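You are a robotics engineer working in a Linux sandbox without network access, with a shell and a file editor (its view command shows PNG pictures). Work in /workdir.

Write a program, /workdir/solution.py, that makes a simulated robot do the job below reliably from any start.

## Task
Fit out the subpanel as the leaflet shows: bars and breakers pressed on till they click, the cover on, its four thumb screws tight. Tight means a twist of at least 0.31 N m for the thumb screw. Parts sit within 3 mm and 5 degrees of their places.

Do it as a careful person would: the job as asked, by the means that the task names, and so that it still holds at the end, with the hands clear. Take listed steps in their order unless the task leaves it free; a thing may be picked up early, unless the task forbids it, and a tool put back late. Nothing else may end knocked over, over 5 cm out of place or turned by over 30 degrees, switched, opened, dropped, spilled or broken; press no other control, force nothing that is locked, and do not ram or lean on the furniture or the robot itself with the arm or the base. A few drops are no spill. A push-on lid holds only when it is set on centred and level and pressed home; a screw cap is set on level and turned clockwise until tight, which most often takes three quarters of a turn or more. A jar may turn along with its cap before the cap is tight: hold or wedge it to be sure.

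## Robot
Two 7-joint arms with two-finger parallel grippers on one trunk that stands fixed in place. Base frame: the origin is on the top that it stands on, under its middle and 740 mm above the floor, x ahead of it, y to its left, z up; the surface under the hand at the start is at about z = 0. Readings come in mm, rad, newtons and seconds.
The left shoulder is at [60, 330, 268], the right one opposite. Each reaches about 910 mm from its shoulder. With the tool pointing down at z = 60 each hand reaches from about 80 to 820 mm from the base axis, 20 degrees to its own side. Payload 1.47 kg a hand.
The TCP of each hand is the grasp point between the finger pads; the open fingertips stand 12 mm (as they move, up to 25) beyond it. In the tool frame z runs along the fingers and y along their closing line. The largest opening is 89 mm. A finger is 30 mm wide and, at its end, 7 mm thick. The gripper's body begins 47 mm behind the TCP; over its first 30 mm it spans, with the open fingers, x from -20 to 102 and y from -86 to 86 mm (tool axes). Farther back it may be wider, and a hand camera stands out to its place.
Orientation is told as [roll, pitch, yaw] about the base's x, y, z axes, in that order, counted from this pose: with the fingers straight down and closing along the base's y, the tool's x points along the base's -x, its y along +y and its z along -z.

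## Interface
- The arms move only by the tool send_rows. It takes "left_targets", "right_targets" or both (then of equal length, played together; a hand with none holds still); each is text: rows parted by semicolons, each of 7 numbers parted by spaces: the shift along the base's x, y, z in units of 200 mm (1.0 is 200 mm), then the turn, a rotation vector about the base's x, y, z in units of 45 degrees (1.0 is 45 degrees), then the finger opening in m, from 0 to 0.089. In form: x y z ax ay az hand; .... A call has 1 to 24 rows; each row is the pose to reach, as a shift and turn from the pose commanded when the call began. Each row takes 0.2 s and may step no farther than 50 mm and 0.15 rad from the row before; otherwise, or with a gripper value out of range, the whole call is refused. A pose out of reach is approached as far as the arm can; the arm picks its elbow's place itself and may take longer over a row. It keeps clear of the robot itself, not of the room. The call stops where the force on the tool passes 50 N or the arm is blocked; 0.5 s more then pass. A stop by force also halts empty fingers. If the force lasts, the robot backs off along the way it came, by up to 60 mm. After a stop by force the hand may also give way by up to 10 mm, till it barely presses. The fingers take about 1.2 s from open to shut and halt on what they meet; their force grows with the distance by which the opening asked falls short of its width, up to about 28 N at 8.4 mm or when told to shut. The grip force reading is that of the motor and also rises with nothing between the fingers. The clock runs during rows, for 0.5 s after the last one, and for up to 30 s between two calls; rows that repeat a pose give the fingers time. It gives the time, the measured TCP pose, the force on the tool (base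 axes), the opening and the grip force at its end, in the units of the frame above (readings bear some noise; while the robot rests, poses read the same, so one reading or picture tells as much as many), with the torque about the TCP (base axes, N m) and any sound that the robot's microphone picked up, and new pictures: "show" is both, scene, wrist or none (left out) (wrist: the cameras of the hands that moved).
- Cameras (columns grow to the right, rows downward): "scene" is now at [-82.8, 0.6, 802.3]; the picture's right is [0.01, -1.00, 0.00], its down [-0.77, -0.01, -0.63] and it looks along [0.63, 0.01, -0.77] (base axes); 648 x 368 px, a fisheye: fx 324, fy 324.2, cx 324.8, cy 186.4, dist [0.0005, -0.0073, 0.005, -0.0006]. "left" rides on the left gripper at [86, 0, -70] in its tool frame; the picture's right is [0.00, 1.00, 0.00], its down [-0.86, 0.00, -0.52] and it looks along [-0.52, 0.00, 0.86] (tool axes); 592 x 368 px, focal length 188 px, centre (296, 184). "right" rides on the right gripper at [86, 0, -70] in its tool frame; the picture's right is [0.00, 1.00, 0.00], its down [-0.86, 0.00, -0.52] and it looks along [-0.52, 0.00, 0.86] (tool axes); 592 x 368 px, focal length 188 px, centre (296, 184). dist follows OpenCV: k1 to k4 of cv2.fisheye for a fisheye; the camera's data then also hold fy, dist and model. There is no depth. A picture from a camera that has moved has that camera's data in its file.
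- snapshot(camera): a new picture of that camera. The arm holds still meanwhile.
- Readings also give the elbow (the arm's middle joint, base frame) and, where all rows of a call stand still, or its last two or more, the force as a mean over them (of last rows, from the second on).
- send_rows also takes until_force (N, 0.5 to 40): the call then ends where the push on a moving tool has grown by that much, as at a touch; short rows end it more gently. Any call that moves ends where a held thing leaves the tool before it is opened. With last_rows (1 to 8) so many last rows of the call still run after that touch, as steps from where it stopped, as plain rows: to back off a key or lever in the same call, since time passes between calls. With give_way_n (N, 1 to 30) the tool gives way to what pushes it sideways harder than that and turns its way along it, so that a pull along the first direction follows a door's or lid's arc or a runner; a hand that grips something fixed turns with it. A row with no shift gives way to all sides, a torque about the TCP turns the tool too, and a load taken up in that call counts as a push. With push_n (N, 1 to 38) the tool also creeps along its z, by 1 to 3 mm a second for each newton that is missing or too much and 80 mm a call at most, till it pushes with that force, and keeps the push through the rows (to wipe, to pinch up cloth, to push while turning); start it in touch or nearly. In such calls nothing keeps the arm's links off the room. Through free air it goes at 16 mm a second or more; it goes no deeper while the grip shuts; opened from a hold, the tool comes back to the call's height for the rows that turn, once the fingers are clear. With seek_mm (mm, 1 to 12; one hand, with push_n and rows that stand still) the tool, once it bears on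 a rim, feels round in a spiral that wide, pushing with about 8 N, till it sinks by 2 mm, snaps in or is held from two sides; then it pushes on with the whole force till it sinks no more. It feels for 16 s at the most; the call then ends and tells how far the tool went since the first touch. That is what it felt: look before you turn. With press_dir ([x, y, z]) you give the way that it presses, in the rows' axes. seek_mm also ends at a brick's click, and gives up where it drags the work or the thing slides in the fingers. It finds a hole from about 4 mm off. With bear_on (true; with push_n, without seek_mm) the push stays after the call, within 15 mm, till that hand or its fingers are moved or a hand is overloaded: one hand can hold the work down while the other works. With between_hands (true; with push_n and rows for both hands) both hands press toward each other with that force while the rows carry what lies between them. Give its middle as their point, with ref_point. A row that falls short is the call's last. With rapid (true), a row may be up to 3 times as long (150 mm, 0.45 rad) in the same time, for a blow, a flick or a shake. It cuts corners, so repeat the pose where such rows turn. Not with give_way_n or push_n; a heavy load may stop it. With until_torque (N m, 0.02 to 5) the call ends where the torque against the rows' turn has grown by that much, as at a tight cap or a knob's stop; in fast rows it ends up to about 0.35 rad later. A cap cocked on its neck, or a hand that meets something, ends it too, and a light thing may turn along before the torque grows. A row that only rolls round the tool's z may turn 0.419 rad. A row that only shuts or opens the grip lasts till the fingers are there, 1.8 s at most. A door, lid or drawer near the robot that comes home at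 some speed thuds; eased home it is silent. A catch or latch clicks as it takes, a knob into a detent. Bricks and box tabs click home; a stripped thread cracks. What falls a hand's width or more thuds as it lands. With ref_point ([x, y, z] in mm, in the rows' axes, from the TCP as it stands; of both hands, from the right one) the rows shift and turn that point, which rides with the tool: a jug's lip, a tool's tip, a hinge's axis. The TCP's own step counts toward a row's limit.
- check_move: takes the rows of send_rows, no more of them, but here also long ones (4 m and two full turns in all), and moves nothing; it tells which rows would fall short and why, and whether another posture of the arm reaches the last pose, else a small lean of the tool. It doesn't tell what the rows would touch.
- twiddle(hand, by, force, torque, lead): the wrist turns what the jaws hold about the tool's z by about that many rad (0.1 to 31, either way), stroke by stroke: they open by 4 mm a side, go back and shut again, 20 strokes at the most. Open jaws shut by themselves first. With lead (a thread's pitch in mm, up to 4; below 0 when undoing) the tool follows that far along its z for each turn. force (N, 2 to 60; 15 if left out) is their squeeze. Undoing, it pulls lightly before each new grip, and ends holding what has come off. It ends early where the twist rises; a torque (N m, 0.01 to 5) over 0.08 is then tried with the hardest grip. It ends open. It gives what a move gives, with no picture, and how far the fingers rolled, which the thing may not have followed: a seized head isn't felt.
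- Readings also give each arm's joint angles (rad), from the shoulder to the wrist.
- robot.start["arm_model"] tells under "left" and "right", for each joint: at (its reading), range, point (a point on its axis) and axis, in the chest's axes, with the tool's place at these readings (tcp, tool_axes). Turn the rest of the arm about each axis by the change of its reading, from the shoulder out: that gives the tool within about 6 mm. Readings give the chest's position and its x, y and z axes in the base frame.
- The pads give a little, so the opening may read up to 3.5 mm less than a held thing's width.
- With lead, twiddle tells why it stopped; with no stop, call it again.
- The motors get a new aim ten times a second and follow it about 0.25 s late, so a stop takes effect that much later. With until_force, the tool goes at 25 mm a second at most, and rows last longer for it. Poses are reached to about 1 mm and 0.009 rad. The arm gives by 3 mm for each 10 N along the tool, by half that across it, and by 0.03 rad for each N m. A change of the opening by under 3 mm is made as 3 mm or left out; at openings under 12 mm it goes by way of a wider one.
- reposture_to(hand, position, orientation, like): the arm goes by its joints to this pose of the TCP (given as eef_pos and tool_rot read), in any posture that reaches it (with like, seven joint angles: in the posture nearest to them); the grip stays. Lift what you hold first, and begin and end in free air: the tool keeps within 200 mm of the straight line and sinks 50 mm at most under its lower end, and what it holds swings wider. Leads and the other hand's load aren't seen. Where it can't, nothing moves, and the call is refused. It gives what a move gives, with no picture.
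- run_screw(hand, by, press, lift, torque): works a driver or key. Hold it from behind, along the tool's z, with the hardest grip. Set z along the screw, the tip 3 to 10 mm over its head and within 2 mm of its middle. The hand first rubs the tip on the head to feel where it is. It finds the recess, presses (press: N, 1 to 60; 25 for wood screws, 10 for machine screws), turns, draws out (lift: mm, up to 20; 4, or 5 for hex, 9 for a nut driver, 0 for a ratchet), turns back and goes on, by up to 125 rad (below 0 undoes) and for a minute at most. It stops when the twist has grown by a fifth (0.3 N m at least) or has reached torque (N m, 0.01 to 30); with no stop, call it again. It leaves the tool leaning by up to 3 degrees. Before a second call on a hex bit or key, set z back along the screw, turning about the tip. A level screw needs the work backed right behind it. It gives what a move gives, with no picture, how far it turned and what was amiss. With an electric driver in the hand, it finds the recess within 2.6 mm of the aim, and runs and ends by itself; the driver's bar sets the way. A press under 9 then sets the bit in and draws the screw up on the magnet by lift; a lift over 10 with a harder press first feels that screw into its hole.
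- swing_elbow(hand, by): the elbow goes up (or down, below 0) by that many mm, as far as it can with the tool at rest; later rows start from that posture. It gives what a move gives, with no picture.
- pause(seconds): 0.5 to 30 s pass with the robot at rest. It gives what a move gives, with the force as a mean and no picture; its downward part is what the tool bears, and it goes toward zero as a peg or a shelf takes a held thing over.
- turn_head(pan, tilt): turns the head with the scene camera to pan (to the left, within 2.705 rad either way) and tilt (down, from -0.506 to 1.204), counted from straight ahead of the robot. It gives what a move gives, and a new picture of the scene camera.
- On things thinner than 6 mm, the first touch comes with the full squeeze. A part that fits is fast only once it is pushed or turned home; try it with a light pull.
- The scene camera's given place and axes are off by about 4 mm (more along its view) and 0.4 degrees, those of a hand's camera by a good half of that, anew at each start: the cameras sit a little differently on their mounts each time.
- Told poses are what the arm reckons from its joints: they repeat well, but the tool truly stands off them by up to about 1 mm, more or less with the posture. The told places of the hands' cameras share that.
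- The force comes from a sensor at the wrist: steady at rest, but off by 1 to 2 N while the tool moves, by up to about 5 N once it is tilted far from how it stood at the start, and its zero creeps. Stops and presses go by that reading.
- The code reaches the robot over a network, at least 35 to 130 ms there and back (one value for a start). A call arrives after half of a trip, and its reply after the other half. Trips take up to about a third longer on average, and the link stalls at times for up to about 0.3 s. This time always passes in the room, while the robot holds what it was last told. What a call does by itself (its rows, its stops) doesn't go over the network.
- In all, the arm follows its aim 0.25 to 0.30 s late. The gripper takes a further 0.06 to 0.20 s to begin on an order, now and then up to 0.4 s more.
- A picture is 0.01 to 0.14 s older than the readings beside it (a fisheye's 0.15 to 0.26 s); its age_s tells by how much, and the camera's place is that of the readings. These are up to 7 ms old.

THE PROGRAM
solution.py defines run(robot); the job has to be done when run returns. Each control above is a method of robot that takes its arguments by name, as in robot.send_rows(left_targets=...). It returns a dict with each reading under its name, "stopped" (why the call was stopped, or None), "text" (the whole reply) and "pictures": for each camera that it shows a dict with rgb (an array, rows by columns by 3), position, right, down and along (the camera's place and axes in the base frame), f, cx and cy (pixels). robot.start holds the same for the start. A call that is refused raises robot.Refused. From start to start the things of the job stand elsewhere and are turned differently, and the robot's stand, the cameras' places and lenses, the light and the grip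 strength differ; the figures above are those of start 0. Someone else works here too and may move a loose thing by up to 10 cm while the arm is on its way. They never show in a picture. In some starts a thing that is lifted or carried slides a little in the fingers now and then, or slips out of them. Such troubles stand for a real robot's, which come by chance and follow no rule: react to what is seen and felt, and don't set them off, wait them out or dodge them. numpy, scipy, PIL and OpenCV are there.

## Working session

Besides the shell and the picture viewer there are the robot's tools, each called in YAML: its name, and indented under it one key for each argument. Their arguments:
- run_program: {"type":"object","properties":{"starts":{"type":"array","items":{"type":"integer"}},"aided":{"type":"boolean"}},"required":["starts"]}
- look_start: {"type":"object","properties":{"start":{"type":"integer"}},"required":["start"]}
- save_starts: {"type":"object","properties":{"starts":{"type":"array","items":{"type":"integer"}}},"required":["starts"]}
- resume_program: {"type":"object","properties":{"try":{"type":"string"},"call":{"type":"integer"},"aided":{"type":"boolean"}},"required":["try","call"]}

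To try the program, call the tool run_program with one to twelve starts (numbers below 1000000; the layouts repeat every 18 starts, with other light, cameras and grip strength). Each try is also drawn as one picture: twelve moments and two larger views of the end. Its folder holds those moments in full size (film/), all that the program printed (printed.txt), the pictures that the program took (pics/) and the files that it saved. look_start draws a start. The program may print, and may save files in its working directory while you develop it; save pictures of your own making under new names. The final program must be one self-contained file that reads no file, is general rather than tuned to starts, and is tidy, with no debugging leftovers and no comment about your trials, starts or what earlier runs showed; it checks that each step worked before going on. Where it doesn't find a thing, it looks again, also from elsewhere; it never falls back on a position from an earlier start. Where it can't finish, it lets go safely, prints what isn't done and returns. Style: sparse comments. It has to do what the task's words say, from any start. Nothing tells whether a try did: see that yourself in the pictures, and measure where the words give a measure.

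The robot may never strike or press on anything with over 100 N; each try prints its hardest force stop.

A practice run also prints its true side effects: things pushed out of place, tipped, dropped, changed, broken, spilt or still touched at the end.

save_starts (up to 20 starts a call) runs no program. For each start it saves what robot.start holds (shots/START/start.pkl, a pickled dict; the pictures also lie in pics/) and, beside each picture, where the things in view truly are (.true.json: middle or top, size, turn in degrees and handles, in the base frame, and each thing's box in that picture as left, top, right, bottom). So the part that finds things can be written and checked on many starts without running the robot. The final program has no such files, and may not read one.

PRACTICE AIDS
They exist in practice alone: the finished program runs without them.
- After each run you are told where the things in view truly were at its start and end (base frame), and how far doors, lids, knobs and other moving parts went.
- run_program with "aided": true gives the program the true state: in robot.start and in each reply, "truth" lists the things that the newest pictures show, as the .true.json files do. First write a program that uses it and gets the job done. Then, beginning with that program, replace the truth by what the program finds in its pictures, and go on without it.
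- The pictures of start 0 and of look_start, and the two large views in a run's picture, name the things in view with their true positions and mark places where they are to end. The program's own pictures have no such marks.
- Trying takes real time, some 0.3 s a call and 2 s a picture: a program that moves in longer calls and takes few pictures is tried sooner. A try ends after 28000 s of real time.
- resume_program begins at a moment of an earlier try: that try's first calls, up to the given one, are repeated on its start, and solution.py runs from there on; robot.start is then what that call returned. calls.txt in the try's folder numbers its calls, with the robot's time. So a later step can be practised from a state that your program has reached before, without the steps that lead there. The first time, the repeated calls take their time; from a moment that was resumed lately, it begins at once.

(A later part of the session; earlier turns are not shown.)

```bash
cd /workdir && sed -n 1,300p src/h_job.py
```

```text
# ---------------------------------------------------------------- the job

class Entry(NamedTuple):
    """Heights above a part's place: where to look, where to start feeling, and where it may be let go."""
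    look: float
    feel: float
    free: float


BREAKER_ENTRY, BAR_ENTRY, SCREW_ENTRY, TABLE_ENTRY = Entry(68, 47, 5), Entry(32, 9, 3.8), Entry(19, 10, 2.2), Entry(30, 8, 4)
NUDGES = (0.9, -0.9, 1.8, -1.8, 0, 2.7, -2.7)
COUNTS = {"green": 1, "red": 3, "blue": 3, "white": 2, "screw": 4, "copper": 1, "silver": 1}
TWIST = 0.42


class Job:
    def __init__(self, robot):
        self.shared = shared = dict(robot.start, latched=0)
        self.left, self.right = self.hands = [Hand(robot, name, shared) for name in ("left", "right")]
        self.hand = self.left
        self.box = self.board = self.cover = None
        self.loose, self.fitted = [], []

    def known(self, but=None):
        things = [(BOX, self.box), (BOARD, self.board), (COVER, self.cover)]
        things += [(part.shape, part.pose) for part in self.fitted + self.loose if part is not but]
        return [(shape, T) for shape, T in things if T is not None]

    def use(self, hand):
        for other in self.hands:
            if other is not hand:
                other.park()
        self.hand = hand
        return hand

    def upright_at(self, point, yaws, ease=0.92):
        """The hand and the upright pose that are best for work at a point; the hand in use is preferred."""
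        choices = [(hand, pointing_down(point, yaw)) for hand in self.hands for yaw in yaws]

        def cost(choice):
            hand, T = choice
            strain = max(hand.strain(T), hand.strain(shift(z=hand.too_low(T)) @ T))
            return max(strain, ease) + 0.04 * (hand is not self.hand) + 0.003 * norm(rotvec(T @ inv(hand.pose)))
        return min(choices, key=cost)

    def view_from(self, hand, T):
        self.use(hand).travel(hand.within_reach(T), 89)
        return hand.look()

    # ------------------------------------------------------------ finding

    def prepare(self):
        self.right.unwind()
        self.left.unwind()
        for y in (60, -140, 260):
            overview = self.view_from(self.left, pointing_down((520, y, 330), 180))
            self.box = find_box(overview)
            if self.box is not None:
                break
        else:
            raise Trouble("the box was not found")
        self.calibrate(self.right)
        self.calibrate(self.left)
        views = [overview]
        for y in (330, 200, 460):
            views.append(self.view_from(self.left, pointing_down((500, self.box[1, 3] + y, 300), 180)))
            self.board = find_board(views, self.known())
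            if self.board is not None:
                self.survey()
                return
        raise Trouble("the board with the parts was not found")

    def calibrate(self, hand):
        """Finds a hand camera's errors from several pictures of the empty box."""
        views = []
        for yaw, x, y, z, lean in ((180, -30, 0, 200, 0), (180, 10, 0, 150, 20), (90, 0, 40, 200, 0), (90, 0, 0, 130, 0), (30, 30, 0, 200, 0)):
            T = frame(self.box[:3, 3]) @ pointing_down((x, y * hand.side, z), yaw * hand.side) @ spin(Y, -lean)
            views.append(self.view_from(hand, T))
        found = fit(BOX_MARKS, self.box, views, "xyc", (10, 8, 6, 4, 3), lens=hand.lens)
        found = fit(BOX, found.pose, views, "xyc", (3, 2, 1.5, 1.5), lens=hand.lens)
        if found.match < 0.5:
            raise Trouble(f"the {hand.name} camera does not make out the box")
        self.box = found.pose
        balance(views[0], self.box)

    def survey(self):
        """Looks the board over and lists the loose parts anew."""
        places = ((-60, 0, 200, 180), (80, 130, 190, 180), (80, -110, 190, 180), (110, -60, 190, 90))
        views = [self.view_from(self.left, frame(self.board[:3, 3]) @ pointing_down(place[:3], place[3])) for place in places]
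        self.loose = [part for part in self.loose if self.in_box(part.middle)]
        levels = Relief(self.known()).levels
        for kind, count in COUNTS.items():
            if kind == "screw":
                board = find_board(views[:3], [thing for thing in self.known() if thing[0] is not BOARD])
                self.board = self.board if board is None else board
            count -= sum(part.kind == kind for part in self.fitted + self.loose)
            if count > 0:
                self.loose += [Part(kind, T) for T in find_parts(kind, count, views, self.known(), levels)]
        return views

    def in_box(self, point, margin=0.0):
        return bool((abs(apply(inv(self.box), point)[:2]) < BOX_HALF + margin).all())

    def track_box(self, view, span=6, more=()):
        """Follows the box, with all that is in it, to where a picture shows it."""
        shape, start = (BOX, self.box) if self.cover is None else (COVER, self.cover)
        others = [(part.shape, part.pose) for part in self.fitted + list(more)]
        guesses = [start @ spin(Z, yaw) for yaw in np.arange(-(span // 10), span // 10 + 1) * 2]
        seen = fit(shape, start, [view], "xyc", (3, 2, 1.5, 1.5), others)
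        if seen.match < 0.6:
            seen = max(seen, best_fit(shape, guesses, [view], span, "xyc", others=others), key=lambda f: f.match)
        if seen.match < 0.4:
            return False
        moved = seen.pose @ inv(start)
        for part in self.fitted + [part for part in self.loose if self.in_box(part.middle) and part not in more]:
            part.pose = moved @ part.pose
        self.box, self.cover = moved @ self.box, None if self.cover is None else seen.pose
        return True

    def refind_box(self):
        for y in (0, 60, -60):
            hand, T = self.upright_at(self.box[:3, 3] + (-20, y, 240), [180])
            if self.track_box(self.view_from(hand, T), 45):
                return
        raise Trouble("the box is not where it was")

    def close_views(self, point, known):
        """Two pictures of a point, from sides on which nothing hides it."""
        hand, _ = self.upright_at(point + 60 * Z, [180])
        rim = point + np.array([(0, 0, 0), (10, 0, 0), (-10, 0, 0), (0, 10, 0), (0, -10, 0)])
        poses, costs = {}, {}
        for yaw in range(0, 360, 30):
            T = hand.within_reach(pointing_down((*point[:2], max(point[2] + 75, 130)), yaw))
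            eye = apply(T, (86, 0, -70))
            hidden = sum(shape.hides(apply(inv(P), eye), apply(inv(P), rim), -0.5).sum() for shape, P in nearby(known, point))
            poses[yaw] = T
            costs[yaw] = hidden + norm((T[:3, 3] - point)[:2]) / 40 + 50 * (hand.strain(T) > 1) + 0.1 * norm(rotvec(T @ inv(hand.pose)))
        pairs = [(a, b) for a in poses for b in poses if abs(wrap(a - b)) in (90, 120)]
        return [self.view_from(hand, poses[yaw]) for yaw in min(pairs, key=lambda pair: 1.1 * costs[pair[0]] + costs[pair[1]])]

    def inspect(self, kind, point, guess=None):
        """Looks closely for a part at or near a point; one that shows only at a distance is looked at again."""
        known = self.known()
        levels = Relief(known).levels
        for _ in range(2):
            views = self.close_views(point, known)
            found = find_parts(kind, 1, views, known, levels, guess, self.in_box(point, 30) and self.cover is None)
            if not found:
                return None
            guess = found[0]
            part = Part(kind, guess)
            if norm((part.middle - point)[:2]) < 35:
                break
            point = part.middle
        part.sure = True
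        self.loose.append(part)
        return part

    def hunt(self, kind):
        """Searches for a part: over the board, then over the box and the rest of the table."""
        views = self.survey()
        for part in [part for part in self.loose if part.kind == kind]:
            self.loose.remove(part)
            found = self.inspect(kind, part.middle, part.pose)
            if found:
                return found
        tried = []
        for x, y in [(None, None), (-30, 80), (-30, -80), (-30, 560), (-130, 330), (130, 80), (-130, 80), (-30, -330), (-30, -520)]:
            if x is not None:
                hand, T = self.upright_at(self.box[:3, 3] + (x, y, 210), [180])
                views = [self.view_from(hand, T)]
            marks = [seed for view in views for seed in seeds(kind, view, self.known(), x is not None)]
            fresh = 0
            for _, point, _ in sorted(marks, key=lambda seed: -seed[0]):
                if fresh < (4 if x is None else 2) and all(norm((point - other)[:2]) > 45 for other in tried):
                    fresh += 1
                    tried.append(point)
                    found = self.inspect(kind, point)
                    if found:
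                        return found
        return None

    def locate(self, kind, goal, part):
        """A loose part of this kind whose pose is known well, if possible the one last handled."""
        if part not in self.loose:
            parts = [part for part in self.loose if part.kind == kind]
            part = min(parts, key=lambda p: norm(p.middle - goal[:3, 3]) + 300 * p.turns_needed, default=None)
        if part and part.sure:
            return part
        found = None
        if part:
            self.loose.remove(part)
            found = self.inspect(kind, part.middle, part.pose)
            if found and norm(found.middle - part.middle) < 8:
                found.failed = part.failed
        return found or self.hunt(kind)

    # ------------------------------------------------------------ moving parts

    def free_holes(self):
        holes = [self.box @ shift(x, y, SCREW_REST) for x, y in SCREW_HOLES]
        return [T for T in holes if not any(part.is_at(T) for part in self.fitted + self.loose)]

    def resting_places(self, part, turns, relief, hand):
        """Poses on open ground near the board where a part may be set down for this hand, with their costs."""
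        grid = self.board[:3, 3] + [(x, y, 0) for x in range(-100, 141, 20) for y in range(-100, 241, 20)]
        room = relief.room(grid) - (25 if part.kind == "screw" else 52)
        strain = hand.strain(np.array([pointing_down(point + 140 * Z, 180) for point in grid]))
        costs = np.where((room > 0) & (strain < 0.98), 0.1 * (60 - room).clip(0) + np.linalg.norm(grid - part.middle, axis=1) / 100, np.inf)
        targets, extras = [], []
        for _ in range(5):
            point, cost = grid[costs.argmin()], costs.min()
            costs[np.linalg.norm(grid - point, axis=1) < 70] = np.inf
            for rest, yaw in itertools.product(part.rests(turns) if cost < np.inf else [], range(0, 360, 15)):
                T = resting(part.shape, spin(Z, yaw) @ rest)
                targets.append(frame((point - part.shape.middle(T)) * [1, 1, 0] + relief.levels(point)[0] * Z) @ T)
                extras.append(cost)
        if turns == 1 and targets:
            nexts = np.array([[axes(part.shape.middle(T) + 8 * Z, side * np.cross(T[:3, 2], Z), -Z - 1.6 * T[:3, 2]) @ shift(z=-22)
                               for T in targets] for side in (1, -1)])
            later = [effort(hand, poses, 90) + 50 * (relief.margins_kept(poses, body_points(40)) < 4) for poses in nexts]
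            extras += np.min(later, 0).clip(0, 60) - 15
        return targets, extras

    def plan(self, part, goal):
        """A move straight to the goal or, failing that, to where the part can be taken better."""
        others = self.known(but=part)
        here = Relief(others)
        sunk = [(shape, T if shape is BOX else shift(z=-MOST_DROP) @ T) for shape, T in others]
        there = Relief(sunk) if part.kind in COLOURS else here
        yaws = range(0, 360, 15) if part.kind == "screw" else (0, 180) if part.kind in BAR_PLACES else (0,)
        finisher = min(self.hands, key=lambda hand: norm(hand.shoulder - goal[:3, 3]))
        options = [(0, [goal @ spin(Z, yaw) for yaw in yaws], 0, there)]
        if part.kind == "screw" and not (part.turns_needed == 0 and self.in_box(part.middle)):
            holes = [T for T in self.free_holes() if finisher.strain(T @ pointing_down((0, 0, 100), 180)) < 1]
            options.append((8, [T @ spin(Z, yaw) for T in holes for yaw in yaws], 0, here))
        picker = min(self.hands, key=lambda hand: norm(hand.shoulder - part.middle))
        for turns in range(part.turns_needed + 1):
            taker = finisher if turns == part.turns_needed == 0 and not part.failed else picker
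            options.append((60 + 30 * turns + 80 * (turns == part.turns_needed), *self.resting_places(part, turns, here, taker), here))
        best = None
        for (cost, targets, extras, relief), hand in itertools.product(options, self.hands):
            extras = np.add(extras, cost + 4 * (hand is not self.hand))
            best = plan_move(hand, part, np.array(targets), extras, here, relief, best.cost if best else np.inf) or best
        return best

    def push_free(self, part, goal):
        """Slides a part that the fingers cannot get round to where they can."""
        hand, start = min(self.hands, key=lambda hand: norm(hand.shoulder - part.middle)), part.pose
        for T, way in itertools.islice(pushes(hand, part, Relief(self.known(but=part))), 8):
            part.pose = frame(way) @ start
            if self.plan(part, goal):
                part.sure = False
                self.use(hand).travel(shift(z=40) @ T, 0)
                if hand.ease_to(T[2, 3]):
                    raise Trouble("the fingers met something")
                hand.slide(way + 5 * unit(way), 2.5, until_force=8)
                hand.slide(-3 * unit(way))
                hand.rise()
                return
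        part.pose = start
        raise Trouble("there is no room to grasp it")

    def pick(self, part, move):
        """Takes a part up and tells the tool's pose on it."""
        hand = self.use(move.hand)
        hand.travel(shift(z=45) @ part.pose @ move.grasp, move.opening)
        views, others = [hand.look()], nearby(self.known(but=part), part.middle)
        dofs = "xy" if part.kind == "screw" else "xyc"
        seen = best_fit(part.shape, [part.pose], views, 4, dofs, (3, 2, 1.5, 1.5), others)
        if seen.match < 0.35 or norm(part.shape.middle(seen.pose) - part.middle) > 4.5:
            raise Trouble("it is not where it was")
        part.pose = seen.pose
        T = part.pose @ move.grasp
        part.failed.append(T)
        hand.swing(shift(z=42) @ T)
        if hand.ease_to(T[2, 3]) and hand.at[2] > T[2, 3] + 2:
            raise Trouble("the fingers met something")
        hand.grip(0)
        if abs(hand.opening - move.width) > 2.5:
            raise Trouble(f"the fingers closed to {hand.opening} mm, not {move.width}")
        grasp = inv(part.pose) @ T @ frame((inv(T) @ hand.pose)[:3, 3] * [1, 0, 1])
        hand.hold(part.shape, grasp)
        return grasp

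    def lift(self, hand):
        """Draws a held thing gently off its place, giving way sideways where it sticks."""
        height = hand.at[2] + 14
        for _ in range(4):
            rest = hand.force
            if not hand.ease_to(height, 1.5, 5):
                hand.rise(12)
                return
            hand.slide(0.3 * (hand.force - rest) * [1, 1, 0] - Z)
        raise Trouble("it sticks where it is")

    def aim(self, part, hand, place, grasp, height):
        """Brings a held part right over a place in the box by sight; tells that place and the tool's pose on the part."""
```

```bash
cd /workdir && sed -n 300,600p src/h_job.py
```

```text
        """Brings a held part right over a place in the box by sight; tells that place and the tool's pose on the part."""
        for _ in range(3):
            view = hand.look()
            held = grasp if part.kind == "screw" else in_hand(part.shape, grasp, view)
            hand.hold(part.shape, held)
            part.pose = hand.pose @ inv(held)
            if not self.track_box(view, more=[part]):
                raise Trouble("the box does not show where it was")
            target = self.box @ place
            if part.kind == "screw":
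                hole = fit(COVER_HOLE, target, [view], "xy", (3, 2, 1.5), [(part.shape, part.pose)])
                target = hole.pose if hole.match > 0.45 and norm((hole.pose - target)[:3, 3]) < 2.5 else target
            T = shift(z=height) @ target @ held
            near = norm(rotvec(T @ inv(hand.pose))) < 0.05 and norm((T[:3, 3] - hand.at)[:2]) < 4
            hand.swing(T)
            if near:
                break
        return target, held

    def feel_in(self, part, hand, T, entry, stop=-2.0):
        """Lowers a held part till the tool is `stop` above T, feeling for the way in where it catches."""
        def arrived():
            hand.ease_to(T[2, 3] + stop, 1.4 if entry is BREAKER_ENTRY else 1.0)
            return hand.at[2] - T[2, 3] < max(entry.free, stop + 1.5)
        if hand.ease_to(T[2, 3] + entry.feel, 4, 5):
            return False
        if arrived():
            return True
        if entry is BREAKER_ENTRY:
            for nudge in NUDGES:
                aside = (T[:3, 3] + nudge * self.box[:3, 1] - hand.at) * [1, 1, 0]
                hand.rows([2 * Z, 2 * Z + aside])
                if arrived():
                    return True
        elif entry is not TABLE_ENTRY:
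            for _ in range(2):
                hand.seek()
                if hand.at[2] - T[2, 3] < entry.free:
                    return True
        return False

    def put(self, part, move, grasp):
        """Sets a held part down at the move's target."""
        hand, target, in_box = move.hand, move.target, self.in_box(move.target[:3, 3])
        entry = SCREW_ENTRY if part.kind == "screw" else BAR_ENTRY if part.kind in BAR_PLACES else BREAKER_ENTRY
        entry, place, held, stop = entry if in_box else TABLE_ENTRY, inv(self.box) @ target, grasp, -2.0
        hand.travel(shift(z=entry.look) @ target @ grasp)
        for _ in range(2):
            if in_box:
                target, held = self.aim(part, hand, place, grasp, entry.look)
            elif part.kind != "screw":
                held = in_hand(part.shape, grasp, hand.look())
                hand.swing(shift(z=entry.look) @ target @ held)
            T = target @ held
            if entry is BREAKER_ENTRY:
                stop = clearance(Relief([(other.shape, other.pose) for other in self.fitted]), T, move)
            if self.feel_in(part, hand, T, entry, stop):
                hand.release(move.release)
                part.pose, part.sure, part.failed = target, in_box, []
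                return
            hand.ease_to(T[2, 3] + entry.look, 3, 8)
        raise Trouble("it does not go into its place")

    def carry(self, part, move):
        """Takes a part to the move's target or, failing that, back to where it was."""
        part.sure, hand = False, move.hand
        grasp = self.pick(part, move)
        origin = part.pose
        try:
            self.lift(hand)
            try:
                self.put(part, move, grasp)
            except Slipped:
                raise
            except Trouble:
                part.pose = origin
                hand.travel(shift(z=20) @ origin @ grasp)
                in_hole = part.kind == "screw" and part.turns_needed == 0
                self.feel_in(part, hand, origin @ grasp, SCREW_ENTRY if in_hole else TABLE_ENTRY)
                hand.release(move.opening)
                raise
        except Slipped:
            part.pose, part.failed = hand.pose @ inv(grasp), []
            below = Relief(self.known(but=part)).levels(part.middle)[0]
            part.pose = shift(z=below - apply(part.pose, part.shape.points)[:, 2].min()) @ part.pose
            for other in self.loose:
                other.sure &= norm(other.middle - part.middle) > 110
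            raise

    def let_go(self):
        """Sets down what a hand holds, opens it a little and lifts it clear."""
        hand = self.hand
        if len(hand.load):
            with suppress(Slipped):
                hand.ease_to(hand.at[2] - apply(hand.pose, hand.load)[:, 2].min(), 2)
        if hand.asked < 3 < hand.opening:
            hand.release(hand.opening + 6)
        hand.rise()

    # ------------------------------------------------------------ fastening

    def press_on(self, part):
        """Presses a bar, or a breaker beside its toggle, with shut fingertips."""
        spot, turn = ((0, 0, BAR_TOP), 90) if part.kind in BAR_PLACES else ((-19, 0, BREAKER_TOP), 0)
        yaw = heading(self.box[:3, 0]) + turn
        self.hand.rise()
        hand, T = self.upright_at(apply(part.pose, spot) + tip_reach(0) * Z, (yaw, yaw + 180))
        self.use(hand).travel(shift(z=16) @ T, 0)
        sits = hand.ease_to(T[2, 3] - 4, 1.2) and hand.at[2] < T[2, 3] + 5
        if sits:
            hand.press(T[2, 3] - 5)
        hand.slide((0, 0, 30))
        if not sits:
            raise Trouble("it does not sit in its place")

    def press_home(self, *more):
        """Presses the nearest bars and breakers till each of them has been heard to latch; one may spring up again."""
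        parts = [part for part in self.fitted + list(more) if part.kind != "screw"]
        centre = more[0].middle if more else self.hand.at
        for part in sorted(parts, key=lambda part: norm(part.middle - centre)):
            if self.shared["latched"] < len(parts) and (self.cover is None or part.kind in COLOURS):
                self.press_on(part)
        if self.shared["latched"] < len(parts):
            raise Trouble("it did not click")

    def tighten(self, part):
        """Turns a screw that stands in its hole down till it is tight, and checks that its knob has come down."""
        self.hand.rise()
        point = apply(part.pose, (0, 0, 16.5 + tip_reach(25)))
        hand, _ = self.upright_at(point, [180], 0.88)
        T = pointing_down(point, heading(point - hand.shoulder) + 180)
        self.use(hand).travel(shift(z=30) @ T, 37)
        seen = fit(part.shape, part.pose, [hand.look()], "xy", (3, 2, 1.5, 1.5))
        pose = seen.pose if seen.match > 0.45 and norm((seen.pose - part.pose)[:3, 3]) < 2.5 else part.pose
        T = frame((pose - part.pose)[:3, 3]) @ T
        hand.swing(shift(z=20) @ T)
        if hand.ease_to(T[2, 3]) and hand.at[2] > T[2, 3] + 2:
            raise Trouble("the fingers met something")
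        for _ in range(3):
            stopped = hand.move("twiddle", hand=hand.name, by=31, force=15, torque=TWIST, lead=1.0)
            if stopped:
                break
        hand.slide((0, 0, 30), opening=40)
        hand.swing(shift(z=30) @ T)
        seen = fit(part.shape, shift(z=-2) @ pose, [hand.look()], "z", (4, 3, 2, 1.5, 1.5))
        if "torque asked for" not in (stopped or "") or (seen.match > 0.45 and seen.pose[2, 3] > SCREW_REST - 1.2):
            raise Trouble("it does not turn down tight")

    def install(self, kind, place):
        """Brings a part of this kind to a place in the box and fastens it there."""
        part, misfit = None, False
        for _ in range(16):
            try:
                part = self.locate(kind, self.box @ place, part)
                if part is None:
                    break
                there = part.is_at(self.box @ place)
                move = self.plan(part, self.box @ place) if misfit or not there else None
                misfit = False
                if move:
                    self.carry(part, move)
                elif not there:
                    self.push_free(part, self.box @ place)
                if part.is_at(self.box @ place):
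                    part.pose, part.sure, misfit = self.box @ place, False, True
                    self.tighten(part) if kind == "screw" else self.press_home(part)
                    self.loose.remove(part)
                    self.fitted.append(part)
                    return
            except Trouble as why:
                print(f"{kind}: {why}; trying again")
                if part:
                    part.sure = False
                self.let_go()
                if self.in_box(self.hand.at, 30) or "box" in str(why):
                    self.refind_box()
        raise Trouble("it could not be fitted" if part else "it was not found")

    # ------------------------------------------------------------ the cover

    def locate_cover(self, guess):
        """The cover's pose, from a search and then from two pictures right above it."""
        known = [thing for thing in self.known() if thing[0] is BOX]
        places = [self.box[:3, 3] + (x, y, 0) for x, y in ((0, -370), (0, -200), (0, -520), (0, 0))]
        for place in places if guess is None else [guess[:3, 3]] + places:
            views = [self.view_from(self.right, pointing_down((place[0] - 20, place[1], 300), 180))]
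            on_box = self.in_box(place, 60)
            cover = find_cover(views, [] if on_box else known, 65 if on_box else 20, [] if guess is None else [guess])
            if cover is not None:
                views.append(self.view_from(self.right, pointing_down(cover[:3, 3] + (0, 20, 190), -90)))
                seen = fit(COVER, cover, views, "xyzabc", (6, 4, 3, 2, 1.5))
                if seen.match > 0.45:
                    return seen.pose
        return None

    def cover_in_hand(self, grasp, view):
        """The tool's pose on the held cover, which may have sagged about the line between the fingertips."""
        fits = [fit(COVER, about(inv(grasp), 5 * Z, spin(Y, sag)), [view.from_tool()], "xyzabc", (10, 8, 6, 4, 3, 2, 1.5))
                for sag in (0, 6, 12, 18, 24, -6)]
        seen = max(fits, key=lambda f: f.match)
        if seen.match < 0.45:
            raise Trouble("it does not show in the hand")
        self.right.hold(COVER, inv(seen.pose))
        return inv(seen.pose)

    def pick_cover(self, cover, seat):
        """Takes the cover where a handle bends down, so that it cannot swing about the handle."""
        hand = self.right
        grasps = np.array([pointing_down((a * HANDLE[0], b * 35, COVER_THICK + 1 + tip_reach(10)), -90 * b) for a in (1, -1) for b in (1, -1)])
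        grasp = grasps[(effort(hand, cover @ grasps, 100) + effort(hand, seat @ grasps, 60)).argmin()]
        hand.travel(shift(z=50) @ cover @ grasp, 36)
        seen = fit(COVER, cover, [hand.look()], "xyc", (5, 4, 3, 2, 1.5))
        if seen.match < 0.45:
            raise Trouble("it is not where it was")
        T = seen.pose @ grasp
        hand.swing(shift(z=45) @ T)
        if hand.ease_to(T[2, 3]) and hand.at[2] > T[2, 3] + 3:
            raise Trouble("the fingers met something")
        hand.grip(0)
        if not 6 < hand.opening < 14:
            raise Trouble("the handle is not between the fingers")
        hand.hold(COVER, grasp)
        self.lift(hand)
        for _ in range(2):
            grasp = self.cover_in_hand(grasp, hand.look())
            hand.rise(8)
        return grasp

    def put_cover(self, grasp, place):
        """Levels the held cover over the breakers and lowers it round them."""
        hand = self.right
        hand.slide(15 * Z, 8)
        hand.travel(shift(z=65) @ self.box @ place @ grasp)
        for nudge in ((0, 0), (0, 0), (1, 0), (-1, 0), (0, 1), (0, -1)):
            for height in (34, 26):
                grasp = self.cover_in_hand(grasp, hand.look())
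                T = shift(*nudge) @ self.box @ place @ grasp
                hand.swing(shift(z=height) @ T)
            hand.ease_to(T[2, 3] - 3, 1.0)
            if hand.at[2] - T[2, 3] < 4:
                hand.release(30)
                return
            hand.ease_to(T[2, 3] + 34, 2, 8)
        raise Trouble("it does not go round the breakers")

    def install_cover(self):
        cover = None
        self.track_box(self.view_from(self.right, pointing_down(self.box[:3, 3] + (0, 20, 190), -90)))
        for _ in range(8):
            try:
                cover = self.locate_cover(cover)
                if cover is None:
                    break
                place = shift(z=BOX_TOP) @ spin(Z, 180 * (angle(self.box[:3, 0], cover[:3, 0]) > 90))
                seat = self.box @ place
                if abs(apply(cover, COVER.points) - apply(seat, COVER.points)).max() < 3:
                    self.cover = seat
                    return
                self.put_cover(self.pick_cover(cover, seat), place)
                cover = seat
            except Trouble as why:
                print(f"cover: {why}; trying again")
                self.let_go()
        raise Trouble("it could not be put on" if cover is not None else "it was not found")


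def run(robot):
    job = Job(robot)
    steps = [("finding the box and the parts", job.prepare)]
    steps += [(f"{metal} bar", partial(job.install, metal, shift(*at, BAR_SEAT))) for metal, at in BAR_PLACES.items()]
    steps += [(f"{colour} breaker in slot {int(slot)}", partial(job.install, colour, shift(0, (slot - 5.5) * SLOT_PITCH, BREAKER_SEAT)))
              for colour, slot in BREAKER_STEPS]
    steps += [("cover", job.install_cover)]
    steps += [(f"thumb screw {n}", partial(job.install, "screw", shift(*at, SCREW_REST))) for n, at in enumerate(SCREW_HOLES, 1)]
    steps += [("all breakers latched", job.press_home)]
    try:
        while steps:
            steps[0][1]()
            print("done:", steps.pop(0)[0])
    except Trouble as why:
        print(f"{steps[0][0]}: {why}")
        print("not done:", ", ".join(name for name, _ in steps))
    with suppress(Trouble):
        job.let_go()
        job.hand.park()
```

```bash
cd /workdir && cat src/d_view.py
```

```text
# ---------------------------------------------------------------- pictures

LENS_DOUBT = np.array([3, 3, 5, 0.008, 0.008, 0.008, 0.012, 0.02, 1.5, 1.5])


class View:
    """A hand camera's picture, with that camera's errors (place, axes, focal length, bulge, centre) and colour gains."""

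    def __init__(self, picture, tool, opening, lens, gain):
        self.rgb = np.ascontiguousarray(picture["rgb"])
        self.img = cv2.GaussianBlur(self.rgb.astype(np.float32), (0, 0), 0.6)
        self.vivid = (2 * self.img - self.img.mean(2, keepdims=True))
        self.told = axes(picture["position"], np.array(picture["down"], float), picture["along"])
        self.f = picture["f"]
        self.centre = np.array([picture["cx"], picture["cy"]]) - 0.5
        self.size = self.rgb.shape[:2]
        self.tool, self.opening, self.lens, self.gain = tool, opening, lens, gain
        self.free = self.beside_gripper()

    def camera(self, lens=None):
        lens = self.lens if lens is None else lens
        return self.told @ frame(lens[:3], lens[3:6])

    @property
    def eye(self):
        return self.camera()[:3, 3]

    def from_tool(self):
        """The same picture, with the tool's frame as the room."""
        view = copy(self)
        view.told, view.tool = inv(self.tool) @ self.told, np.eye(4)
        return view

    def project(self, points, lens=None):
        lens = self.lens if lens is None else lens
        q = apply(inv(self.camera(lens)), points)
        flat = q[..., :2] / np.maximum(q[..., 2:], 5.0)
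        bulge = 1 + lens[6] + lens[7] * np.minimum((flat ** 2).sum(-1, keepdims=True), 4)
        return self.centre + lens[8:10] + self.f * flat * bulge

    def rays(self, pixels):
        seen = (np.asarray(pixels, float) - self.centre - self.lens[8:10]) / self.f
        flat = seen
        for _ in range(4):
            flat = seen / (1 + self.lens[6] + self.lens[7] * (flat ** 2).sum(-1, keepdims=True))
        return unit(np.concatenate([flat, np.ones_like(flat[..., :1])], -1) @ self.camera()[:3, :3].T)

    def on_level(self, pixels, z):
        rays = self.rays(pixels)
        return self.eye + rays * ((z - self.eye[2]) / np.minimum(rays[..., 2:], -0.05))

    def beside_gripper(self):
        free = np.ones(self.size, np.uint8)
        tip, half = tip_reach(self.opening), self.opening / 2
        pad = corners((-16, half - 1, tip - 60), (16, half + 6, tip + 1))
        back = corners((-12, half, tip - 60), (12, half + 13, tip - 4))
        link = np.vstack([corners((-16, half, tip - 62), (16, half + 21, tip - 42)),
                          corners((-16, 10, -60), (16, 72 + half / 3, -46))])
        for part, side in itertools.product((pad, back, link), (1, -1)):
            outline = self.project(apply(self.tool, part * [1, side, 1]))
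            cv2.fillConvexPoly(free, cv2.convexHull(np.round(outline).astype(np.int32)), 0)
        free[305:] = 0
        free[:2] = free[:, :2] = free[:, -2:] = 0
        return free

    def at(self, image, pixels):
        p = np.asarray(pixels, np.float32)
        flat = p.reshape(-1, 2)
        rows = -(-len(flat) // 1000)
        grid = np.resize(flat, (max(rows, 1), 1000, 2)) if len(flat) else np.zeros((1, 1, 2), np.float32)
        values = cv2.remap(image, grid, None, cv2.INTER_LINEAR, borderMode=cv2.BORDER_CONSTANT)
        return values.reshape((-1,) + image.shape[2:])[:len(flat)].reshape(p.shape[:-1] + image.shape[2:])

    def shows(self, points):
        return self.at(self.free, self.project(points)) > 0

    def colours(self, points):
        return self.at(self.img, self.project(points)) * self.gain

    def outline(self, shape, T, others):
        """The shape's edge points that show here: indices, pixels, directions, normals and the darker side."""
        index = shape.seen(apply(inv(T), self.eye))
        points = apply(T, shape.rows[index, :3])
        keep = self.shows(points)
        for other, place in others:
            back = inv(place)
            keep[keep] = ~other.hides(apply(back, self.eye), apply(back, points[keep]), -0.5)
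        index, points = index[keep], points[keep]
        pixels, ahead, dark = self.project(points + 0.1 * np.array([0 * points, shape.rows[index, 3:6], shape.rows[index, 12:15]]) @ T[:3, :3].T)
        along = unit(ahead - pixels)
        normal = along[:, ::-1] * [1, -1]
        return index, pixels, along, normal, ((dark - pixels) * normal).sum(1)

    @cached_property
    def bank(self):
        """Edge strength by direction: sixteen ways toward the darker side, then the same for either side."""
        root = 40 * np.sqrt(self.vivid.clip(-100) + 200)
        gx, gy = (cv2.Sobel(root, cv2.CV_32F, *order, scale=1 / 8) for order in ((1, 0), (0, 1)))
        xx, xy, yy, sx, sy = (a.mean(2) for a in (gx * gx, gx * gy, gy * gy, gx, gy))
        either, falling = [], []
        for a in np.arange(8) * np.pi / 8:
            c, s = np.float32([np.cos(a), np.sin(a)])
            power = (c * c * xx + 2 * c * s * xy + s * s * yy).clip(0)
            strength = ramp(np.sqrt(power), 2, 12) * (power / (xx + yy + 0.01)) ** 2
            either.append(strength - 0.7 * cv2.blur(strength, (9, 9)))
            falling.append(c * sx + s * sy < 0)
        signed = [np.where(down == way, e, np.minimum(e, 0)) for way in (True, False) for e, down in zip(either, falling)]
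        return (np.array(signed + either + either) * 127).astype(np.int8)

    def edges(self, shape, T, reach, others=()):
        """Pairs the shape's edge points with the picture's edges: indices, pixels, normals, strengths."""
        index, pixels, along, normal, darker = self.outline(shape, T, others)
        steps = np.arange(-np.ceil(reach) - 1, np.ceil(reach) + 1.1, 0.5)
        line = pixels[:, None] + steps[:, None] * normal[:, None]
        profile = sum(self.at(self.vivid, line + k * along[:, None]) for k in (-1, 0, 1)) / 3
        change = (profile[:, 2:] - profile[:, :-2]) / np.sqrt(0.5 + (profile[:, 2:] + profile[:, :-2]).mean(2, keepdims=True) / 400)
        strength = np.sqrt((change ** 2).mean(2))
        strength[change.sum(2) * darker[:, None] > 1e-6] *= 0.1
        a, b, c = strength[:, :-2], strength[:, 1:-1], strength[:, 2:]
        steps = steps[2:-2]
        merit = np.where((b >= a) & (b > c), b, 0) * np.exp(-0.5 * (steps / (0.7 * reach)) ** 2)
        k, n = merit.argmax(1), np.arange(len(index))
        a, b, c = a[n, k], b[n, k], c[n, k]
        offset = steps[k] + 0.25 * np.clip((a - c) / np.minimum(a - 2 * b + c, -1e-6), -1, 1)
        return index, pixels + offset[:, None] * normal, normal, np.where(merit[n, k] > 0, b, 0)


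class Fit(NamedTuple):
    pose: np.ndarray
    match: float
    evidence: float


def align(shape, T, views, span, others=()):
    """Slides a shape over a level grid, `span` mm each way, to where most of its edges find an edge."""
    grid = np.arange(-span, span + 0.1, max(1.5, span / 10))
    slides = np.array(list(itertools.product(grid, grid)))
    total, count = np.zeros(len(slides)), 1e-6
    for view in views:
        index, pixels, _, normal, darker = view.outline(shape, T, others)
        way = normal * np.where(darker < 0, -1, 1)[:, None]
        layer = np.round(np.arctan2(way[:, 1], way[:, 0]) * 8 / np.pi).astype(int) % 16 + 16 * (abs(darker) < 1e-6)
        points = apply(T, shape.rows[index, :3])
        moved = pixels + np.tensordot(slides, view.project(points + np.eye(2, 3)[:, None]) - pixels, 1)
        u, v = ((moved[..., k] + 0.5).astype(int).clip(0, view.size[1 - k] - 1) for k in (0, 1))
        total += view.bank[layer, v, u] @ shape.rows[index, 16] / 127
        count += shape.rows[index, 16].sum()
    return Fit(shift(*slides[total.argmax()]) @ T, total.max() / count, total.max() - 0.15 * count)


def free_pose(start, dofs):
    """Poses near `start`: shifts x, y, z along the room's axes and turns a, b, c about them, u, v, w about its own."""
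    def pose(values):
        v = dict.fromkeys("xyzabcuvw", 0.0) | dict(zip(dofs, values))
        T = about(start, start[:3, 3], frame(turn=np.array([v["a"], v["b"], v["c"]]) / 40))
        return shift(v["x"], v["y"], v["z"]) @ T @ frame(turn=np.array([v["u"], v["v"], v["w"]]) / 40)
    return pose


def fit(shape, start, views, dofs="xyzabc", reaches=(5, 3, 2, 1.5, 1.5), others=(), lens=None, hold=0.05):
    """Moves a shape till its edges lie on the pictures' edges; `match` is the share of edges that then agree.

    With `lens`, the camera's errors are solved for as well, in place."""
    pose = free_pose(start, dofs)
    n = len(dofs)
    x = np.zeros(n) if lens is None else np.concatenate([np.zeros(n), lens / LENS_DOUBT])
    stiffness = np.concatenate([np.ones(n) * hold, np.full(len(x) - n, 3.0)])

    def misses(x, pairs):
        T = pose(x[:n])
        errors = None if lens is None else x[n:] * LENS_DOUBT
        return np.concatenate([((view.project(apply(T, shape.rows[index, :3]), errors) - pixels) * normal).sum(1)
                               for view, (index, pixels, normal, _) in zip(views, pairs)])

    for reach in reaches:
        pairs = [view.edges(shape, pose(x[:n]), reach, others) for view in views]
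        strength = np.concatenate([pair[3] for pair in pairs])
        if len(strength) < 8:
            return Fit(start, 0.0, 0.0)
        weight = np.concatenate([shape.rows[pair[0], 16] for pair in pairs])
        trust = weight * np.clip((strength - 2) / 12, 0, 1)
        r = misses(x, pairs)
        if len(x):
            J = np.column_stack([(misses(x + d, pairs) - r) / 0.01 for d in 0.01 * np.eye(len(x))])
            dx = np.zeros(len(x))
            for scale in (0.6, 0.4, 0.3):
                w = trust / (1 + ((r + J @ dx) / (scale * reach)) ** 2) ** 2
                dx = -np.linalg.solve(J.T @ (J * w[:, None]) + np.diag(stiffness), J.T @ (w * r) + stiffness * x)
            x, r = x + dx, r + J @ dx
        if lens is not None:
            lens[:] = x[n:] * LENS_DOUBT
    match = float((trust * np.exp(-0.5 * (r / 0.7) ** 2)).sum() / weight.sum())
    return Fit(pose(x[:n]), match, (match - 0.4) * weight.sum())
```

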